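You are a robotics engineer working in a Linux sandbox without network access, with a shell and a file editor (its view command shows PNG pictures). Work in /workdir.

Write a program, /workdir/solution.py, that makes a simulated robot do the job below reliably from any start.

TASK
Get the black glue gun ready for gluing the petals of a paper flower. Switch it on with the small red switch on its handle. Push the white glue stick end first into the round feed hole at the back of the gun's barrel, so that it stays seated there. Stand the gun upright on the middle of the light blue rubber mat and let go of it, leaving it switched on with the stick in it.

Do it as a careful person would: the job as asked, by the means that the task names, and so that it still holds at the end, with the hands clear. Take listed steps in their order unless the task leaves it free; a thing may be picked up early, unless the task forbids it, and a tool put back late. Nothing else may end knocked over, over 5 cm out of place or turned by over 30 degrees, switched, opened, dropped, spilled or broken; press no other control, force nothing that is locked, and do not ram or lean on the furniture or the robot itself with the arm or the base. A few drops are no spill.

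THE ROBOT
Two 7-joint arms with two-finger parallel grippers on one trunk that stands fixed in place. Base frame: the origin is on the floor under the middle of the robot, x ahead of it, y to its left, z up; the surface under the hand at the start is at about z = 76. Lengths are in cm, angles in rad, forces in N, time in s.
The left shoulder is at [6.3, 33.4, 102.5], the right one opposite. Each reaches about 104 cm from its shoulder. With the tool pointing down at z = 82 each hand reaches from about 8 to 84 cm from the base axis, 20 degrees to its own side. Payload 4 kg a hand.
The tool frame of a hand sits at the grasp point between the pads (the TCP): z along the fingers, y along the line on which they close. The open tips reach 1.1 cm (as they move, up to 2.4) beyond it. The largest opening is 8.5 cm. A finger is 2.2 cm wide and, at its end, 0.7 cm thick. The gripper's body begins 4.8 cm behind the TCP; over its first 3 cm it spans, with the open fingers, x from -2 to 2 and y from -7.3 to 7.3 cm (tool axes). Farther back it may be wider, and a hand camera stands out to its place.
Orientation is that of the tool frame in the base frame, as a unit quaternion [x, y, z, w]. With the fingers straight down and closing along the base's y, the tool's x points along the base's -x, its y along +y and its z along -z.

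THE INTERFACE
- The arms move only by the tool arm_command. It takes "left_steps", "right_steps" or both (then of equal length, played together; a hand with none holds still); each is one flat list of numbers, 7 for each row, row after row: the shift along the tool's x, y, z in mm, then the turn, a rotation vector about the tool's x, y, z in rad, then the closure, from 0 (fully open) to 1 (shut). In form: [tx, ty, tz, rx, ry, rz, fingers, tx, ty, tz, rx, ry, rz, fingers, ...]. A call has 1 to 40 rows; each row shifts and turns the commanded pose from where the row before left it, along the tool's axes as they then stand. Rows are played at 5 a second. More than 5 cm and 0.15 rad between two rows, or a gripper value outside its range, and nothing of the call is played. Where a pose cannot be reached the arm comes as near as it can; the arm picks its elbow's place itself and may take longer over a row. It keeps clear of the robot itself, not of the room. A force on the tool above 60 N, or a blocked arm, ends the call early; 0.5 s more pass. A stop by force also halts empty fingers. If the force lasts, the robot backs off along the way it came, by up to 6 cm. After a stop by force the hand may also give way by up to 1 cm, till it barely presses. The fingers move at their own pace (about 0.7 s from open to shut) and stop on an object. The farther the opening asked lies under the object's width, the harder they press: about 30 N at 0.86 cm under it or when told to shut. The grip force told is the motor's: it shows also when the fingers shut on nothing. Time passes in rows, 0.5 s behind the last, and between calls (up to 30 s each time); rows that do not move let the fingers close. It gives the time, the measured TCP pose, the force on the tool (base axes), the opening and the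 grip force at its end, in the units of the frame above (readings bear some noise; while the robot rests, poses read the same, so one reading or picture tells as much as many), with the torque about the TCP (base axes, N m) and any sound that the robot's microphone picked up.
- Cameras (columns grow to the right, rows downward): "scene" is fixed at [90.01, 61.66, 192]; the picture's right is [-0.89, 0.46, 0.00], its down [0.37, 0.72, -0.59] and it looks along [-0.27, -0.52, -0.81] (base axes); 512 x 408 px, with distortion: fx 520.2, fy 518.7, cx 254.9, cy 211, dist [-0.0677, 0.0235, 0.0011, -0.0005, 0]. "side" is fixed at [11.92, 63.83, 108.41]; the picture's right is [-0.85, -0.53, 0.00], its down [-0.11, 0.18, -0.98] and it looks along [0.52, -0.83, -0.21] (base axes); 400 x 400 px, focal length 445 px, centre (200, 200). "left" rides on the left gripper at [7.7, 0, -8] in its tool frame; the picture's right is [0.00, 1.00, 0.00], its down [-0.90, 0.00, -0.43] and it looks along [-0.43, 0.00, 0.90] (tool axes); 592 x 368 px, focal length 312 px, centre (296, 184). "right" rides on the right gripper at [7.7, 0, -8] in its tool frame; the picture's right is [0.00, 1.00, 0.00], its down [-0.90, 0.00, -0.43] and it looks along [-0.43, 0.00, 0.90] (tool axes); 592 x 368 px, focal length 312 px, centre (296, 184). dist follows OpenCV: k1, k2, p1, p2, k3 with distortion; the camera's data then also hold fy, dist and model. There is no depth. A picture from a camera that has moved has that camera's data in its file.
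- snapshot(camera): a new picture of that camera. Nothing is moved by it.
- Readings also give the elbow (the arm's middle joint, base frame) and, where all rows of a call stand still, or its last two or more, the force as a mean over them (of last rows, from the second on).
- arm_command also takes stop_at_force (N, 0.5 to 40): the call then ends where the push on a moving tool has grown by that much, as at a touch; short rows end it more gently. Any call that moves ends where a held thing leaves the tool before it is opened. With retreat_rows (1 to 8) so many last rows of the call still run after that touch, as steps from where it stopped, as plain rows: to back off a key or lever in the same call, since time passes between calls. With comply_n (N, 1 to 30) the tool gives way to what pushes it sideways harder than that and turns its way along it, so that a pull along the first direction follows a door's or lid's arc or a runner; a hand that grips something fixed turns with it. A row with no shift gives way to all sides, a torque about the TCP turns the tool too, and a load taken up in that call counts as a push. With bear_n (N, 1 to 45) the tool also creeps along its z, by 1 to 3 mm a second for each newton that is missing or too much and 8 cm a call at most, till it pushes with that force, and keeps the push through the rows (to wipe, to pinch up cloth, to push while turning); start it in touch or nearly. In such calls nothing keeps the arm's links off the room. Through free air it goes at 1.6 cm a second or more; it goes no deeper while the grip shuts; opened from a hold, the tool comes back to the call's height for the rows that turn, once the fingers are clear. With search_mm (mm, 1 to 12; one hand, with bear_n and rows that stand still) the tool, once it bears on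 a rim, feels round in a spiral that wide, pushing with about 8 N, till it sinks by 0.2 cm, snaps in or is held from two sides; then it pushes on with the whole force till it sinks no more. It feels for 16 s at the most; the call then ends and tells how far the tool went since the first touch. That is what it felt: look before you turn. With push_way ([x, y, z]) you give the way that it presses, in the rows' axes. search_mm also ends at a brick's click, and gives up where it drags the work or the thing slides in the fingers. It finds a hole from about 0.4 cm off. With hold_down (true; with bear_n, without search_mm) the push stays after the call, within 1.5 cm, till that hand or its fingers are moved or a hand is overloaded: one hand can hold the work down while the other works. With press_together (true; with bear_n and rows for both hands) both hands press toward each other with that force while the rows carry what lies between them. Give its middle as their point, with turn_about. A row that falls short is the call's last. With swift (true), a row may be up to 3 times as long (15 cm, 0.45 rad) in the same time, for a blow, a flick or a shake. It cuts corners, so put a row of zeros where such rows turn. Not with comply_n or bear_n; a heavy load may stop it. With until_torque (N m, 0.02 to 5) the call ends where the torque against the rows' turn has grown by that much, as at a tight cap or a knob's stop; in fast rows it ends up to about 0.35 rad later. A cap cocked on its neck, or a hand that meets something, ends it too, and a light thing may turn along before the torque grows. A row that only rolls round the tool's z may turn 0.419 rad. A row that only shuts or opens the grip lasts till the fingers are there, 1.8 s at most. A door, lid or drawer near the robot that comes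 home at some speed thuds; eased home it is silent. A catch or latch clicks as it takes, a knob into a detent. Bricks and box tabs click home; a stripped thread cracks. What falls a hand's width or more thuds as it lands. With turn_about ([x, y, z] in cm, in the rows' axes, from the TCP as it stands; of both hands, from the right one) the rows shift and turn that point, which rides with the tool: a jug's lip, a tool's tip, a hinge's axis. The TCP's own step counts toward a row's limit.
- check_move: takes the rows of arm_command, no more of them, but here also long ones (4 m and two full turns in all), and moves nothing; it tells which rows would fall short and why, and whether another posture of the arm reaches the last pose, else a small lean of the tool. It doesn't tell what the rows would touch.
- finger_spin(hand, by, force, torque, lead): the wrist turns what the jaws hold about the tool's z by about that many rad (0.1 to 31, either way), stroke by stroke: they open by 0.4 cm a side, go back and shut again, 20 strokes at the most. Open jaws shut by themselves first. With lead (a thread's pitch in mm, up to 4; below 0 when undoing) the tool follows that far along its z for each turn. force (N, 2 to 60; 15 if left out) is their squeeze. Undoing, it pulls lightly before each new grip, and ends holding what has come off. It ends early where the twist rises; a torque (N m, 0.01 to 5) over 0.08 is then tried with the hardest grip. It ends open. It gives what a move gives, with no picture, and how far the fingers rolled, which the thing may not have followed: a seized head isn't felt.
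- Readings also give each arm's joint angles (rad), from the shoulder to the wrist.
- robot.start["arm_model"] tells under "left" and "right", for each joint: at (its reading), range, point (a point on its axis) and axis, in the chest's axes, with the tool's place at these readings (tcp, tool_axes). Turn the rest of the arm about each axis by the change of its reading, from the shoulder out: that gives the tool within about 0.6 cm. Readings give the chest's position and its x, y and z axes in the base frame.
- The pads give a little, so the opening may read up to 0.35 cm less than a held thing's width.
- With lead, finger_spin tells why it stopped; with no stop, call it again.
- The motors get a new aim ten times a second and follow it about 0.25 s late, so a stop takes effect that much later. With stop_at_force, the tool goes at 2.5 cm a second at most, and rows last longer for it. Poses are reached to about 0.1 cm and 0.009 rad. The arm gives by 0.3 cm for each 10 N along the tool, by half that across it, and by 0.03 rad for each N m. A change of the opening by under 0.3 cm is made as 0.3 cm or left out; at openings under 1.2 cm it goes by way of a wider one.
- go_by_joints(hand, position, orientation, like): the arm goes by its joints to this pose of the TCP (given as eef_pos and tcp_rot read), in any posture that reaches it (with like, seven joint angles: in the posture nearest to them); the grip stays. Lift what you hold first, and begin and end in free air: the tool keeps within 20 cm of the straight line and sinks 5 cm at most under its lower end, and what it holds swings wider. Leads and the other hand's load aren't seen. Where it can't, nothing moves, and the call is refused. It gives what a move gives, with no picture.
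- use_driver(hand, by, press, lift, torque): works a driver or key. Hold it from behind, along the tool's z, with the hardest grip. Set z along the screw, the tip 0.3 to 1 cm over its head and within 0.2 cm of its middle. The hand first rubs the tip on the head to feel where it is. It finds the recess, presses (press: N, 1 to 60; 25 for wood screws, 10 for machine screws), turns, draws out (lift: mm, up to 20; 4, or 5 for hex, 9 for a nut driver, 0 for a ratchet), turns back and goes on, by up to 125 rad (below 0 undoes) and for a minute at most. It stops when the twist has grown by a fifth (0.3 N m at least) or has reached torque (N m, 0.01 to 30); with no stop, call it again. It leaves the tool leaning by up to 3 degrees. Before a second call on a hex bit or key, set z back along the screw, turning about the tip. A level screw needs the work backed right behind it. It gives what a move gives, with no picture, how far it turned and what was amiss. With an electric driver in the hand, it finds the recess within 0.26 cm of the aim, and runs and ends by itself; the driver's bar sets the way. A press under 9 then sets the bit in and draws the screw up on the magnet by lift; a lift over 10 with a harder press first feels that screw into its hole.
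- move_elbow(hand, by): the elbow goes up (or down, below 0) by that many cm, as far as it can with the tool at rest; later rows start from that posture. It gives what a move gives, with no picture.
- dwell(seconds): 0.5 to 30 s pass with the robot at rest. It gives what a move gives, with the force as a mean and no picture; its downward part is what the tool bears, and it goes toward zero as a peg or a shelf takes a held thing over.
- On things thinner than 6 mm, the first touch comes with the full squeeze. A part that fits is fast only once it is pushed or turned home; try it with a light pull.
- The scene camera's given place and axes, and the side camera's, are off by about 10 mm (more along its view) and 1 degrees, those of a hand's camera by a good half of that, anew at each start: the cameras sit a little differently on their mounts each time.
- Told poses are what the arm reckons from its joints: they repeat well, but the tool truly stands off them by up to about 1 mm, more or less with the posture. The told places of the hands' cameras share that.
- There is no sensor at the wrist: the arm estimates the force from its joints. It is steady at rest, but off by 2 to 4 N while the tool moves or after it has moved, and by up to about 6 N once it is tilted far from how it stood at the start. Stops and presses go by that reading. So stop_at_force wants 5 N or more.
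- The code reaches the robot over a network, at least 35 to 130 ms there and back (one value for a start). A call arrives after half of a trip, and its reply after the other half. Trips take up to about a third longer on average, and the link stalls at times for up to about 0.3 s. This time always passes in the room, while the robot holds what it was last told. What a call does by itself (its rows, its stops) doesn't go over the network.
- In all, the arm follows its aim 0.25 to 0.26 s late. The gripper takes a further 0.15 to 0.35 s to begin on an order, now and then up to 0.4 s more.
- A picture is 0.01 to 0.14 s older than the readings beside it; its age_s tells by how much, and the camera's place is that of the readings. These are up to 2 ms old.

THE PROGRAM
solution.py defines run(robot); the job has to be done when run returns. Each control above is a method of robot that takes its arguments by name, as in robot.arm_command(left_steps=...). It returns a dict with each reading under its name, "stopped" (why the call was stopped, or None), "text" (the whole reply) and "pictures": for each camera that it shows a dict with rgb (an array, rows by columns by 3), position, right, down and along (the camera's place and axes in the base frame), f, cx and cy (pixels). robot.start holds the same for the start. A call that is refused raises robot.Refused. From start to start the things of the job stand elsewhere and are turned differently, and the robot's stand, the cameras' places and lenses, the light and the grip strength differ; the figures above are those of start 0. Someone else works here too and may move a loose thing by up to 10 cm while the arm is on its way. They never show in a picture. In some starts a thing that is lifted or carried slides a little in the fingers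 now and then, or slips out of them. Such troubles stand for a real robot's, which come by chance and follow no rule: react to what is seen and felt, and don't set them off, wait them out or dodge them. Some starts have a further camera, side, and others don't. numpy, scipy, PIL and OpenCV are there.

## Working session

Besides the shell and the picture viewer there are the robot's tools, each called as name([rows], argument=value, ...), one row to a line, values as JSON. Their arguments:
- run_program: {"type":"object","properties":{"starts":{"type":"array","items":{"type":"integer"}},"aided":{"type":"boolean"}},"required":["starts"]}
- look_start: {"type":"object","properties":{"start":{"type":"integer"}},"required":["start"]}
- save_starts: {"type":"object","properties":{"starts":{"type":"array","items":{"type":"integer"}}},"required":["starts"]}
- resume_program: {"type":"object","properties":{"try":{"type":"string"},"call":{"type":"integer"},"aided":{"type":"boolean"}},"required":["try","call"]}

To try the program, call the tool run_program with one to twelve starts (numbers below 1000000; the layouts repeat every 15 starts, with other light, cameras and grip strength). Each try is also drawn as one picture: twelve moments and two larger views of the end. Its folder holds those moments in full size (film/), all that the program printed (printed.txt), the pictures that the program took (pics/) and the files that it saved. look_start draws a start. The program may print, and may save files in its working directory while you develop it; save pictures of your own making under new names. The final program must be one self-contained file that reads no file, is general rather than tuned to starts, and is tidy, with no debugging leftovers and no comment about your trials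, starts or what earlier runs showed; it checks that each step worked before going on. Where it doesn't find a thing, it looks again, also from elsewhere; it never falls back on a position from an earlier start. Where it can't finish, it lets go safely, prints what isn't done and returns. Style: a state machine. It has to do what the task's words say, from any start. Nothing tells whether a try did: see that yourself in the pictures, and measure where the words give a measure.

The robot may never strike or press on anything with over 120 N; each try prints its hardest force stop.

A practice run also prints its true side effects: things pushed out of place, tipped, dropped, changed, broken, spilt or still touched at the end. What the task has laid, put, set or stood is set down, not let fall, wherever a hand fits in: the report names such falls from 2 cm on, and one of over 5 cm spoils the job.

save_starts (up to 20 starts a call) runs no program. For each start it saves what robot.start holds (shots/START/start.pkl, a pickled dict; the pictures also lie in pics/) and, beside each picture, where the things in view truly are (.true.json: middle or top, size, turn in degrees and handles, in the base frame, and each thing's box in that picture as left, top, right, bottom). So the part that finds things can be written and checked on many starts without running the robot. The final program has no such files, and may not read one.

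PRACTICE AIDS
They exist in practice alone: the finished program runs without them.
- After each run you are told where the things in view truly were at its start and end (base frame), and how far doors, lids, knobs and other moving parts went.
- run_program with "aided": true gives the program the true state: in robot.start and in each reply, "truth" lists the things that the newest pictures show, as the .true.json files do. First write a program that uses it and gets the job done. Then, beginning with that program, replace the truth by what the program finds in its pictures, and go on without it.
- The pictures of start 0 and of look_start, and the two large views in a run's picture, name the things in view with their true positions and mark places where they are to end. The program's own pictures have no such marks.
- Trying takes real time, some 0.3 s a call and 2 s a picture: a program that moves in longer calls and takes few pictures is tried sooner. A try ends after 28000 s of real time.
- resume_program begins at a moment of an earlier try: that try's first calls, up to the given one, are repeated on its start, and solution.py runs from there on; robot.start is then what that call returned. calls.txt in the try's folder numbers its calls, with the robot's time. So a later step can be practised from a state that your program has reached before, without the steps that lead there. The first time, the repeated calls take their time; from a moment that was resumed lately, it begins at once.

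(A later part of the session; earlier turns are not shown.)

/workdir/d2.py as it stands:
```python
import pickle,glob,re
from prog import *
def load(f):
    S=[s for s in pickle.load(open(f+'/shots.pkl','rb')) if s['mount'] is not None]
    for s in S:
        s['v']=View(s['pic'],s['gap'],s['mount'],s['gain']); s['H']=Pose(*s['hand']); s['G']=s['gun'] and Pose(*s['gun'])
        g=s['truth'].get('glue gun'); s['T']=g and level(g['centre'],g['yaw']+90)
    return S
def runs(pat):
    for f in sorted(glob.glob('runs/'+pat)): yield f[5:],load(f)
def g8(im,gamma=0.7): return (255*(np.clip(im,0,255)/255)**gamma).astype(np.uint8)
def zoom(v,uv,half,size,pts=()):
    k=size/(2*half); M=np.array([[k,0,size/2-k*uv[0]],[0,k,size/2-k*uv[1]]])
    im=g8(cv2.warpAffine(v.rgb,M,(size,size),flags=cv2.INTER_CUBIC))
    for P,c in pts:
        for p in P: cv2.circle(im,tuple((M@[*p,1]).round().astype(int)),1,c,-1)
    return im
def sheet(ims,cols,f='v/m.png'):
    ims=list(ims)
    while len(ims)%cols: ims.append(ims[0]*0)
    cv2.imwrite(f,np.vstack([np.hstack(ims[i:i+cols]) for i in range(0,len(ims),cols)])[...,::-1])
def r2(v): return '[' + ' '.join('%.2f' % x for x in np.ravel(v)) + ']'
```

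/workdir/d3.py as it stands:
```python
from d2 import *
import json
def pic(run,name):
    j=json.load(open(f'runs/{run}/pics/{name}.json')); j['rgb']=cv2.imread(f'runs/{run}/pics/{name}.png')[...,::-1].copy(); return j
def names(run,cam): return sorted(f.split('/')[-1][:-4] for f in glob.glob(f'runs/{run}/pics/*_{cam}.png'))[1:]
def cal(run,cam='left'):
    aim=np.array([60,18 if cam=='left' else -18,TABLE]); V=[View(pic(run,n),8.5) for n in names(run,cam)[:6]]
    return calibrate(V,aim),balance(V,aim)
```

run_program(starts=[300,301,302,303,305,306,307,309,310,311,313,314])

```text
start 300: the program ran to its end; ended at 343 s after 163 calls; force stops 0; side effects: none; picture: runs/030_start300/film.png
truly, at the start (base frame, cm): hot glue stick middle [60.0, -8.0, 76.5], turned 0.0 degrees; glue gun's feed hole top [83.3, -14.6, 84.8], turned -64.0 degrees; glue gun middle [81.1, -15.7, 82.1], turned -64.0 degrees; silicone drip mat middle [56.3, 19.8, 76.1], turned 65.0 degrees; bamboo skewer middle [40.0, 40.0, 76.1], turned -90.0 degrees
truly, at the end (base frame, cm): glue gun switch middle [55.7, 15.2, 79.8], turned to 12.0 degrees (shut -12.0, open 12.0); hot glue stick middle [56.4, 18.5, 88.2], turned 35.0 degrees; glue gun's feed hole top [54.9, 22.0, 84.8], turned 20.0 degrees; glue gun middle [55.8, 19.6, 82.1], turned 20.0 degrees; silicone drip mat middle [56.3, 19.8, 76.1], turned 65.0 degrees; bamboo skewer middle [40.0, 40.0, 76.1], turned -90.0 degrees; crepe petal middle [56.7, 38.2, 76.1], its own corners [[54.1, 37.0, 76.2], [58.1, 36.1, 76.2], [58.7, 39.7, 76.2], [54.6, 40.2, 76.1]], 100% lying open; wire stand middle [53.4, 26.1, 76.6], turned to 0.1 degrees (shut 0.0, open 95.0); crepe petal middle [57.8, 44.2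, 76.2], its own corners [[55.8, 42.2, 76.2], [59.8, 42.8, 76.1], [59.1, 46.2, 76.1], [55.2, 45.3, 76.2]], 100% lying open; glue gun trigger middle [55.2, 21.2, 79.5], turned to -0.0 degrees (shut 0.0, open 18.0); glue gun cord middle [63.2, -33.3, 76.8]; crepe petal middle [67.9, 37.8, 76.2], its own corners [[66.0, 35.7, 76.2], [70.0, 36.5, 76.1], [69.1, 39.9, 76.1], [65.2, 38.7, 76.2]], 100% lying open; crepe petal middle [66.3, 50.6, 76.1], its own corners [[64.1, 48.8, 76.2], [68.2, 48.9, 76.2], [67.8, 52.5, 76.2], [63.8, 52.0, 76.1]], 100% lying open; crepe petal middle [69.2, 44.4, 76.1], its own corners [[66.5, 43.6, 76.2], [70.3, 42.1, 76.2], [71.4, 45.6, 76.2], [67.4, 46.6, 76.2]], 100% lying open
truly, parts that move: glue gun switch turns from -12 (shut) to 12 (open) degrees: -12 at the start, -12 to 12 on the way, 12 at the end; glue gun trigger turns from 0 (shut) to 18 (open) degrees: -0 at the start, -0 to -0 on the way, -0 at the end; wire stand turns from 0 (shut) to 95 (open) degrees: 0.7 at the start, 0.1 to 0.7 on the way, 0.1 at the end; pliers handle turns from 0 (shut) to 24 (open) degrees: 12 at the start, 12 to 12 on the way, 12 at the end
The glue gun is on, loaded and standing on its mat.

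start 301: the program ran to its end; ended at 347 s after 166 calls; force stops 0; side effects: none; picture: runs/030_start301/film.png
truly, at the start (base frame, cm): hot glue stick middle [75.0, -3.0, 76.5], turned 0.0 degrees; glue gun's feed hole top [92.1, -16.6, 84.8], turned -103.0 degrees; glue gun middle [89.6, -16.0, 82.1], turned -103.0 degrees; silicone drip mat middle [66.7, 18.9, 76.1], turned 154.0 degrees
truly, at the end (base frame, cm): glue gun switch middle [66.0, 14.7, 79.8], turned to 12.0 degrees (shut -12.0, open 12.0); hot glue stick middle [67.2, 17.8, 88.1], turned 37.0 degrees; glue gun's feed hole top [66.3, 21.5, 84.8], turned 11.0 degrees; glue gun middle [66.8, 19.0, 82.1], turned 11.0 degrees; silicone drip mat middle [66.7, 18.9, 76.1], turned 154.0 degrees; bamboo skewer middle [55.0, 45.0, 76.1], turned -90.0 degrees; wire stand middle [65.5, 25.8, 76.6], turned to 0.5 degrees (shut 0.0, open 95.0); glue gun trigger middle [66.5, 20.7, 79.5], turned to -0.0 degrees (shut 0.0, open 18.0)
truly, parts that move: glue gun switch turns from -12 (shut) to 12 (open) degrees: -12 at the start, -12 to 12 on the way, 12 at the end; glue gun trigger turns from 0 (shut) to 18 (open) degrees: -0 at the start, -0 to -0 on the way, -0 at the end; pliers handle turns from 0 (shut) to 24 (open) degrees: 12 at the start, 12 to 12 on the way, 12 at the end; wire stand turns from 0 (shut) to 95 (open) degrees: 0.8 at the start, -0 to 0.8 on the way, 0.5 at the end
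The glue gun is on, loaded and standing on its mat.

start 302: the program ran to its end; ended at 296 s after 156 calls; force stops 0; side effects: none; picture: runs/030_start302/film.png
truly, at the start (base frame, cm): hot glue stick middle [75.0, 2.0, 76.5], turned 0.0 degrees; glue gun's feed hole top [80.1, -9.8, 84.8], turned -80.0 degrees; glue gun middle [77.5, -10.2, 82.1], turned -80.0 degrees; silicone drip mat middle [71.5, 15.1, 76.1], turned 100.0 degrees; glue gun cord middle [75.0, -35.3, 76.8]
truly, at the end (base frame, cm): glue gun switch middle [73.8, 11.3, 79.8], turned to 12.0 degrees (shut -12.0, open 12.0); hot glue stick middle [72.4, 14.2, 88.1], turned 57.0 degrees; glue gun's feed hole top [69.1, 16.3, 84.8], turned 57.0 degrees; glue gun middle [71.3, 14.9, 82.1], turned 57.0 degrees; silicone drip mat middle [71.5, 15.1, 76.1], turned 100.0 degrees; bamboo skewer middle [55.0, 50.0, 76.1], turned -90.0 degrees
truly, parts that move: glue gun trigger turns from 0 (shut) to 18 (open) degrees: -0 at the start, -0 to -0 on the way, -0 at the end; glue gun switch turns from -12 (shut) to 12 (open) degrees: -12 at the start, -12 to 12 on the way, 12 at the end; wire stand turns from 0 (shut) to 95 (open) degrees: 0.8 at the start, 0.3 to 1 on the way, 1 at the end; pliers handle turns from 0 (shut) to 24 (open) degrees: 12 at the start, 12 to 12 on the way, 12 at the end
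The glue gun is on, loaded and standing on its mat.

start 303: the program ran to its end; ended at 357 s after 178 calls; force stops 0; side effects: none; picture: runs/030_start303/film.png
truly, at the start (base frame, cm): hot glue stick middle [70.0, 2.0, 76.5], turned 0.0 degrees; glue gun's feed hole top [89.0, -7.9, 84.8], turned -98.0 degrees; glue gun middle [86.4, -7.5, 82.1], turned -98.0 degrees; silicone drip mat middle [71.7, 17.6, 76.1], turned 107.0 degrees
truly, at the end (base frame, cm): glue gun switch middle [75.1, 14.5, 79.8], turned to 12.0 degrees (shut -12.0, open 12.0); hot glue stick middle [73.5, 17.6, 88.1], turned 68.0 degrees; glue gun's feed hole top [69.9, 18.9, 84.9], turned 66.0 degrees; glue gun middle [72.1, 17.8, 82.2], turned 66.0 degrees; silicone drip mat middle [71.7, 17.6, 76.1], turned 107.0 degrees; bamboo skewer middle [50.0, 50.0, 76.1], turned -90.0 degrees; crepe petal middle [66.7, 48.2, 76.1], its own corners [[64.1, 47.0, 76.2], [68.1, 46.1, 76.2], [68.7, 49.7, 76.2], [64.6, 50.2, 76.1]], 100% lying open
truly, parts that move: glue gun switch turns from -12 (shut) to 12 (open) degrees: -12 at the start, -12 to 12 on the way, 12 at the end; glue gun trigger turns from 0 (shut) to 18 (open) degrees: -0 at the start, -0 to -0 on the way, -0 at the end; pliers handle turns from 0 (shut) to 24 (open) degrees: 12 at the start, 3.6 to 12 on the way, 3.6 at the end; wire stand turns from 0 (shut) to 95 (open) degrees: 0.8 at the start, 0.8 to 6.8 on the way, 5.6 at the end
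stage: the gun has slid in the fingers
The glue gun is on, loaded and standing on its mat.

start 305: the program ran to its end; ended at 336 s after 161 calls; force stops 0; side effects: none; picture: runs/030_start305/film.png
truly, at the start (base frame, cm): hot glue stick middle [55.0, -13.0, 76.5], turned 0.0 degrees; glue gun's feed hole top [77.3, -24.4, 84.8], turned -131.0 degrees; glue gun middle [75.4, -22.7, 82.1], turned -131.0 degrees; silicone drip mat middle [49.6, 14.9, 76.1], turned 35.0 degrees; glue gun cord middle [59.7, -44.9, 76.8]; crepe petal middle [51.7, 33.2, 76.1], its own corners [[49.1, 32.0, 76.2], [53.1, 31.1, 76.2], [53.7, 34.7, 76.2], [49.6, 35.2, 76.1]], 100% lying open; bamboo skewer middle [35.0, 35.0, 76.1], turned -90.0 degrees; crepe petal middle [68.7, 8.6, 76.1], its own corners [[67.4, 11.1, 76.2], [66.8, 7.1, 76.2], [70.3, 6.7, 76.2], [70.5, 10.8, 76.2]], 100% lying open; crepe petal middle [62.9, 32.8, 76.2], its own corners [[61.0, 30.7, 76.2], [65.0, 31.5, 76.1], [64.1, 34.9, 76.1], [60.2, 33.7, 76.2]], 100% lying open; crepe petal middle [52.8, 39.2, 76.2], its own corners [[50.8, 37.2, 76.2], [54.8, 37.8, 76.1], [54.1, 41.2, 76.1], [50.2, 40.3, 76.2]], 100% lying open; long-nose pliers middle [76.8, -36.0, 76.7], turned -4.0 degrees; pliers handle middle [74.5, -32.6, 76.7], turned to 12.0 degrees (shut 0.0, open 24.0); glue gun trigger middle [76.7, -23.8, 79.5], turned to -0.0 degrees (shut 0.0, open 18.0)
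truly, at the end (base frame, cm): glue gun switch middle [47.2, 11.1, 79.8], turned to 12.0 degrees (shut -12.0, open 12.0); hot glue stick middle [49.0, 13.7, 88.1], turned -32.0 degrees; glue gun's feed hole top [49.7, 17.5, 84.8], turned -7.0 degrees; glue gun middle [49.3, 14.9, 82.1], turned -7.0 degrees; silicone drip mat middle [49.6, 14.9, 76.1], turned 35.0 degrees; bamboo skewer middle [35.0, 35.0, 76.1], turned -90.0 degrees; crepe petal middle [50.4, 46.2, 76.1], its own corners [[49.1, 43.7, 76.2], [52.7, 45.4, 76.2], [51.0, 48.6, 76.2], [47.6, 46.5, 76.2]], 100% lying open; crepe petal middle [52.8, 39.2, 76.2], its own corners [[50.8, 37.2, 76.2], [54.8, 37.8, 76.1], [54.1, 41.2, 76.1], [50.2, 40.3, 76.2]], 100% lying open; crepe petal middle [51.7, 33.2, 76.1], its own corners [[49.1, 32.0, 76.2], [53.1, 31.1, 76.2], [53.7, 34.7, 76.2], [49.6, 35.2, 76.1]], 100% lying open; glue gun cord middle [56.7, -37.9, 76.8]; crepe petal middle [54.2, 52.7, 76.1], its own corners [[51.7, 51.4, 76.2], [55.7, 50.8, 76.2], [56.1, 54.2, 76.2], [52.0, 54.5, 76.1]], 100% lying open; wire stand middle [50.2, 21.8, 76.6], turned to 0.2 degrees (shut 0.0, open 95.0); crepe petal middle [61.3, 45.6, 76.1], its own corners [[59.1, 43.8, 76.2], [63.2, 43.9, 76.2], [62.8, 47.5, 76.2], [58.8, 47.0, 76.1]], 100% lying open; crepe petal middle [62.9, 32.8, 76.2], its own corners [[61.0, 30.7, 76.2], [65.0, 31.5, 76.1], [64.1, 34.9, 76.1], [60.2, 33.7, 76.2]], 100% lying open; crepe petal middle [64.2, 39.4, 76.1], its own corners [[61.5, 38.6, 76.2], [65.3, 37.2, 76.2], [66.4, 40.6, 76.2], [62.4, 41.6, 76.2]], 100% lying open; crepe leaf middle [57.5, 60.0, 76.2], its own corners [[53.3, 58.6, 76.3], [60.6, 58.7, 76.4], [60.5, 61.5, 76.3], [53.2, 61.1, 76.3]], 100% lying open
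truly, parts that move: pliers handle turns from 0 (shut) to 24 (open) degrees: 12 at the start, 11.9 to 12 on the way, 11.9 at the end; glue gun trigger turns from 0 (shut) to 18 (open) degrees: -0 at the start, -0 to -0 on the way, -0 at the end; wire stand turns from 0 (shut) to 95 (open) degrees: 0.8 at the start, 0 to 0.8 on the way, 0.2 at the end; glue gun switch turns from -12 (shut) to 12 (open) degrees: -12 at the start, -12 to 12 on the way, 12 at the end
The glue gun is on, loaded and standing on its mat.

start 306: the program ran to its end; ended at 322 s after 162 calls; force stops 0; side effects: none; picture: runs/030_start306/film.png
truly, at the start (base frame, cm): glue gun switch middle [96.0, -16.4, 79.7], turned to -12.0 degrees (shut -12.0, open 12.0); hot glue stick middle [75.0, -8.0, 76.5], turned 0.0 degrees; glue gun's feed hole top [90.0, -13.2, 84.8], turned 76.0 degrees; glue gun middle [92.5, -13.8, 82.1], turned 76.0 degrees; silicone drip mat middle [70.7, 8.8, 76.1], turned -91.0 degrees; bamboo skewer middle [55.0, 40.0, 76.1], turned -90.0 degrees
truly, at the end (base frame, cm): glue gun switch middle [72.7, 4.4, 79.7], turned to 12.0 degrees (shut -12.0, open 12.0); hot glue stick middle [71.7, 7.4, 88.2], turned 52.0 degrees; glue gun's feed hole top [68.7, 9.8, 84.9], turned 49.0 degrees; glue gun middle [70.6, 8.2, 82.2], turned 49.0 degrees; silicone drip mat middle [70.7, 8.8, 76.1], turned -91.0 degrees; bamboo skewer middle [55.0, 40.0, 76.1], turned -90.0 degrees
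truly, parts that move: glue gun switch turns from -12 (shut) to 12 (open) degrees: -12 at the start, -12 to 12 on the way, 12 at the end; wire stand turns from 0 (shut) to 95 (open) degrees: 0.3 at the start, -0 to 0.4 on the way, 0.4 at the end; glue gun trigger turns from 0 (shut) to 18 (open) degrees: -0 at the start, -0 to -0 on the way, -0 at the end; pliers handle turns from 0 (shut) to 24 (open) degrees: 12 at the start, 12 to 12 on the way, 12 at the end
The glue gun is on, loaded and standing on its mat.

start 307: the program ran to its end; ended at 450 s after 197 calls; force stops 0; side effects: none; picture: runs/030_start307/film.png
truly, at the start (base frame, cm): hot glue stick middle [75.0, -3.0, 76.5], turned 0.0 degrees; glue gun's feed hole top [84.2, -4.3, 84.8], turned -17.0 degrees; glue gun middle [83.5, -6.7, 82.1], turned -17.0 degrees; silicone drip mat middle [71.0, 21.2, 76.1], turned -111.0 degrees
truly, at the end (base frame, cm): glue gun switch middle [71.9, 16.7, 79.8], turned to 12.0 degrees (shut -12.0, open 12.0); hot glue stick middle [72.6, 20.2, 88.1], turned 56.0 degrees; glue gun's feed hole top [70.3, 23.4, 84.9], turned 29.0 degrees; glue gun middle [71.4, 21.1, 82.2], turned 29.0 degrees; silicone drip mat middle [71.0, 21.2, 76.1], turned -111.0 degrees; bamboo skewer middle [55.0, 45.0, 76.1], turned -90.0 degrees
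truly, parts that move: glue gun switch turns from -12 (shut) to 12 (open) degrees: -12 at the start, -12 to 12 on the way, 12 at the end; glue gun trigger turns from 0 (shut) to 18 (open) degrees: -0 at the start, -0 to -0 on the way, -0 at the end; wire stand turns from 0 (shut) to 95 (open) degrees: 0.7 at the start, -0 to 4.6 on the way, 3.1 at the end; pliers handle turns from 0 (shut) to 24 (open) degrees: 12 at the start, 12 to 12 on the way, 12 at the end
place: the gun has slid in the fingers
The glue gun is on, loaded and standing on its mat.

start 309: the program ran to its end; ended at 305 s after 163 calls; force stops 0; side effects: none; picture: runs/030_start309/film.png
truly, at the start (base frame, cm): hot glue stick middle [70.0, 2.0, 76.5], turned 0.0 degrees; glue gun's feed hole top [76.7, -2.9, 84.8], turned -170.0 degrees; glue gun middle [76.2, -0.4, 82.1], turned -170.0 degrees; silicone drip mat middle [73.3, 18.3, 76.1], turned 156.0 degrees; glue gun cord middle [70.4, -22.0, 76.8]; glue gun trigger middle [76.5, -2.1, 79.5], turned to -0.0 degrees (shut 0.0, open 18.0); wire stand middle [77.4, -7.3, 76.6], turned to 0.6 degrees (shut 0.0, open 95.0)
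truly, at the end (base frame, cm): glue gun switch middle [71.3, 14.0, 79.8], turned to 12.0 degrees (shut -12.0, open 12.0); hot glue stick middle [72.9, 17.0, 88.1], turned 9.0 degrees; glue gun's feed hole top [72.2, 20.8, 84.8], turned 6.0 degrees; glue gun middle [72.5, 18.2, 82.1], turned 6.0 degrees; silicone drip mat middle [73.3, 18.3, 76.1], turned 157.0 degrees; bamboo skewer middle [50.0, 50.0, 76.1], turned -90.0 degrees; crepe petal middle [66.7, 48.2, 76.1], its own corners [[64.1, 47.0, 76.2], [68.1, 46.1, 76.2], [68.7, 49.7, 76.2], [64.6, 50.2, 76.1]], 100% lying open
truly, parts that move: glue gun trigger turns from 0 (shut) to 18 (open) degrees: -0 at the start, -0 to -0 on the way, -0 at the end; wire stand turns from 0 (shut) to 95 (open) degrees: 0.6 at the start, -0 to 0.7 on the way, 0.3 at the end; pliers handle turns from 0 (shut) to 24 (open) degrees: 12 at the start, 6.3 to 12 on the way, 6.3 at the end; glue gun switch turns from -12 (shut) to 12 (open) degrees: -12 at the start, -12 to 12 on the way, 12 at the end
The glue gun is on, loaded and standing on its mat.

start 310: the program ran to its end; ended at 323 s after 160 calls; force stops 0; side effects: none; picture: runs/030_start310/film.png
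truly, at the start (base frame, cm): glue gun switch middle [78.0, -22.6, 79.7], turned to -12.0 degrees (shut -12.0, open 12.0); hot glue stick middle [70.0, -8.0, 76.5], turned 0.0 degrees; glue gun's feed hole top [84.7, -22.6, 84.8], turned -77.0 degrees; glue gun middle [82.2, -23.2, 82.1], turned -77.0 degrees; silicone drip mat middle [71.9, 12.0, 76.1], turned -146.0 degrees
truly, at the end (base frame, cm): glue gun switch middle [69.7, 7.9, 79.8], turned to 12.0 degrees (shut -12.0, open 12.0); hot glue stick middle [72.4, 10.3, 88.1], turned -4.0 degrees; glue gun's feed hole top [72.5, 14.2, 84.9], turned -8.0 degrees; glue gun middle [72.0, 11.7, 82.2], turned -8.0 degrees; silicone drip mat middle [71.9, 12.0, 76.1], turned -146.0 degrees; bamboo skewer middle [50.0, 40.0, 76.1], turned -90.0 degrees; crepe petal middle [66.7, 38.2, 76.1], its own corners [[64.1, 37.0, 76.2], [68.1, 36.1, 76.2], [68.7, 39.7, 76.2], [64.6, 40.2, 76.1]], 100% lying open; crepe petal middle [65.4, 51.2, 76.1], its own corners [[64.1, 48.7, 76.2], [67.7, 50.4, 76.2], [66.0, 53.6, 76.2], [62.6, 51.5, 76.2]], 100% lying open; crepe petal middle [67.8, 44.2, 76.2], its own corners [[65.8, 42.2, 76.2], [69.8, 42.8, 76.1], [69.1, 46.2, 76.1], [65.2, 45.3, 76.2]], 100% lying open
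truly, parts that move: glue gun switch turns from -12 (shut) to 12 (open) degrees: -12 at the start, -12 to 12 on the way, 12 at the end; glue gun trigger turns from 0 (shut) to 18 (open) degrees: -0 at the start, -0 to -0 on the way, -0 at the end; wire stand turns from 0 (shut) to 95 (open) degrees: 0.8 at the start, 0.4 to 2.4 on the way, 2.4 at the end; pliers handle turns from 0 (shut) to 24 (open) degrees: 12 at the start, 12 to 12 on the way, 12 at the end
The glue gun is on, loaded and standing on its mat.

start 311: the program ran to its end; ended at 338 s after 165 calls; force stops 0; side effects: none; picture: runs/030_start311/film.png
truly, at the start (base frame, cm): hot glue stick middle [70.0, 2.0, 76.5], turned 0.0 degrees; glue gun's feed hole top [93.1, -1.9, 84.8], turned -88.0 degrees; glue gun middle [90.5, -2.0, 82.1], turned -88.0 degrees; silicone drip mat middle [73.0, 23.1, 76.1], turned -114.0 degrees
truly, at the end (base frame, cm): glue gun switch middle [72.5, 18.5, 79.8], turned to 12.0 degrees (shut -12.0, open 12.0); hot glue stick middle [73.1, 21.8, 88.1], turned 23.0 degrees; glue gun's feed hole top [71.6, 25.3, 84.8], turned 21.0 degrees; glue gun middle [72.5, 22.9, 82.1], turned 21.0 degrees; silicone drip mat middle [73.0, 23.1, 76.1], turned -114.0 degrees; bamboo skewer middle [50.0, 50.0, 76.1], turned -90.0 degrees; crepe petal middle [66.7, 48.2, 76.1], its own corners [[64.1, 47.1, 76.2], [68.1, 46.1, 76.2], [68.7, 49.7, 76.2], [64.6, 50.2, 76.1]], 100% lying open
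truly, parts that move: glue gun trigger turns from 0 (shut) to 18 (open) degrees: -0 at the start, -0 to -0 on the way, -0 at the end; glue gun switch turns from -12 (shut) to 12 (open) degrees: -12 at the start, -12 to 12 on the way, 12 at the end; pliers handle turns from 0 (shut) to 24 (open) degrees: 12 at the start, 12 to 12 on the way, 12 at the end; wire stand turns from 0 (shut) to 95 (open) degrees: 0.8 at the start, -0 to 0.8 on the way, 0.7 at the end
The glue gun is on, loaded and standing on its mat.

start 313: the program ran to its end; ended at 324 s after 164 calls; force stops 0; side effects: none; picture: runs/030_start313/film.png
truly, at the start (base frame, cm): hot glue stick middle [70.0, 2.0, 76.5], turned 0.0 degrees; glue gun's feed hole top [72.5, -11.6, 84.8], turned 111.0 degrees; glue gun middle [74.8, -10.7, 82.1], turned 111.0 degrees; silicone drip mat middle [72.3, 23.3, 76.1], turned 112.0 degrees; wire stand middle [68.3, -13.2, 76.6], turned to 0.7 degrees (shut 0.0, open 95.0)
truly, at the end (base frame, cm): glue gun switch middle [74.4, 17.8, 79.8], turned to 12.0 degrees (shut -12.0, open 12.0); hot glue stick middle [73.1, 21.0, 88.1], turned 59.0 degrees; glue gun's feed hole top [69.8, 22.9, 84.8], turned 56.0 degrees; glue gun middle [71.9, 21.5, 82.1], turned 56.0 degrees; silicone drip mat middle [72.2, 21.9, 76.1], turned 100.0 degrees; bamboo skewer middle [50.0, 50.0, 76.1], turned -90.0 degrees; crepe petal middle [66.7, 48.2, 76.1], its own corners [[64.1, 47.1, 76.2], [68.1, 46.1, 76.2], [68.7, 49.7, 76.2], [64.6, 50.2, 76.1]], 100% lying open; wire stand middle [66.2, 25.4, 76.6], turned to -0.0 degrees (shut 0.0, open 95.0)
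truly, parts that move: wire stand turns from 0 (shut) to 95 (open) degrees: 0.7 at the start, 0 to 0.7 on the way, -0 at the end; glue gun trigger turns from 0 (shut) to 18 (open) degrees: -0 at the start, -0 to -0 on the way, -0 at the end; pliers handle turns from 0 (shut) to 24 (open) degrees: 12 at the start, 12 to 12 on the way, 12 at the end; glue gun switch turns from -12 (shut) to 12 (open) degrees: -12 at the start, -12 to 12 on the way, 12 at the end
The glue gun is on, loaded and standing on its mat.

start 314: the program ran to its end; ended at 326 s after 162 calls; force stops 0; side effects: none; picture: runs/030_start314/film.png
truly, at the start (base frame, cm): hot glue stick middle [75.0, -3.0, 76.5], turned 0.0 degrees; glue gun's feed hole top [76.8, -18.7, 84.8], turned 95.0 degrees; glue gun middle [79.3, -18.5, 82.1], turned 95.0 degrees; silicone drip mat middle [68.2, 23.3, 76.1], turned -1.0 degrees
truly, at the end (base frame, cm): glue gun switch middle [69.2, 18.4, 79.8], turned to 12.0 degrees (shut -12.0, open 12.0); hot glue stick middle [68.2, 21.2, 88.2], turned 36.0 degrees; glue gun's feed hole top [66.2, 24.5, 85.0], turned 37.0 degrees; glue gun middle [67.9, 22.5, 82.2], turned 37.0 degrees; silicone drip mat middle [68.2, 23.3, 76.1], turned -1.0 degrees; bamboo skewer middle [55.0, 45.0, 76.1], turned -90.0 degrees; wire stand middle [63.9, 28.2, 76.7], turned to 2.1 degrees (shut 0.0, open 95.0); glue gun trigger middle [66.9, 24.0, 79.7], turned to -0.0 degrees (shut 0.0, open 18.0)
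truly, parts that move: wire stand turns from 0 (shut) to 95 (open) degrees: 0.7 at the start, 0.7 to 2.1 on the way, 2.1 at the end; glue gun trigger turns from 0 (shut) to 18 (open) degrees: -0 at the start, -0 to -0 on the way, -0 at the end; pliers handle turns from 0 (shut) to 24 (open) degrees: 12 at the start, 12 to 12 on the way, 12 at the end; glue gun switch turns from -12 (shut) to 12 (open) degrees: -12 at the start, -12 to 12 on the way, 12 at the end
The glue gun is on, loaded and standing on its mat.
```

```bash
cd /workdir
ls runs/030_start313/film runs/030_start303/film | tr '\n' ' '; cat > t14.py <<'E'
from d3 import *
run='030_start313'; N=[n for n in names(run,'left') if int(n[:3])>150]; print(N)
ims=[cv2.resize(g8(pic(run,n)['rgb']),None,fx=.67,fy=.67) for n in N[-8:]]
run='030_start303'
for f in sorted(glob.glob(f'runs/{run}/film/*'))[3::1][:8]:
    im=cv2.imread(f)[...,::-1]; ims.append(cv2.resize(g8(im),ims[0].shape[1::-1]))
sheet(ims,4)
E
python3 t14.py
```

```text
runs/030_start303/film: 00_0s.png 01_25s.png 02_50s.png 03_68s.png 04_92s.png 05_129s.png 06_147s.png 07_174s.png 08_216s.png 09_259s.png 10_318s.png 11_357s.png  runs/030_start313/film: 00_0s.png 01_18s.png 02_40s.png 03_67s.png 04_88s.png 05_108s.png 06_132s.png 07_157s.png 08_196s.png 09_235s.png 10_278s.png 11_324s.png ['157_left', '162_left', '164_left', '166_left', '170_left', '189_left', '191_left', '193_left', '195_left']
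```

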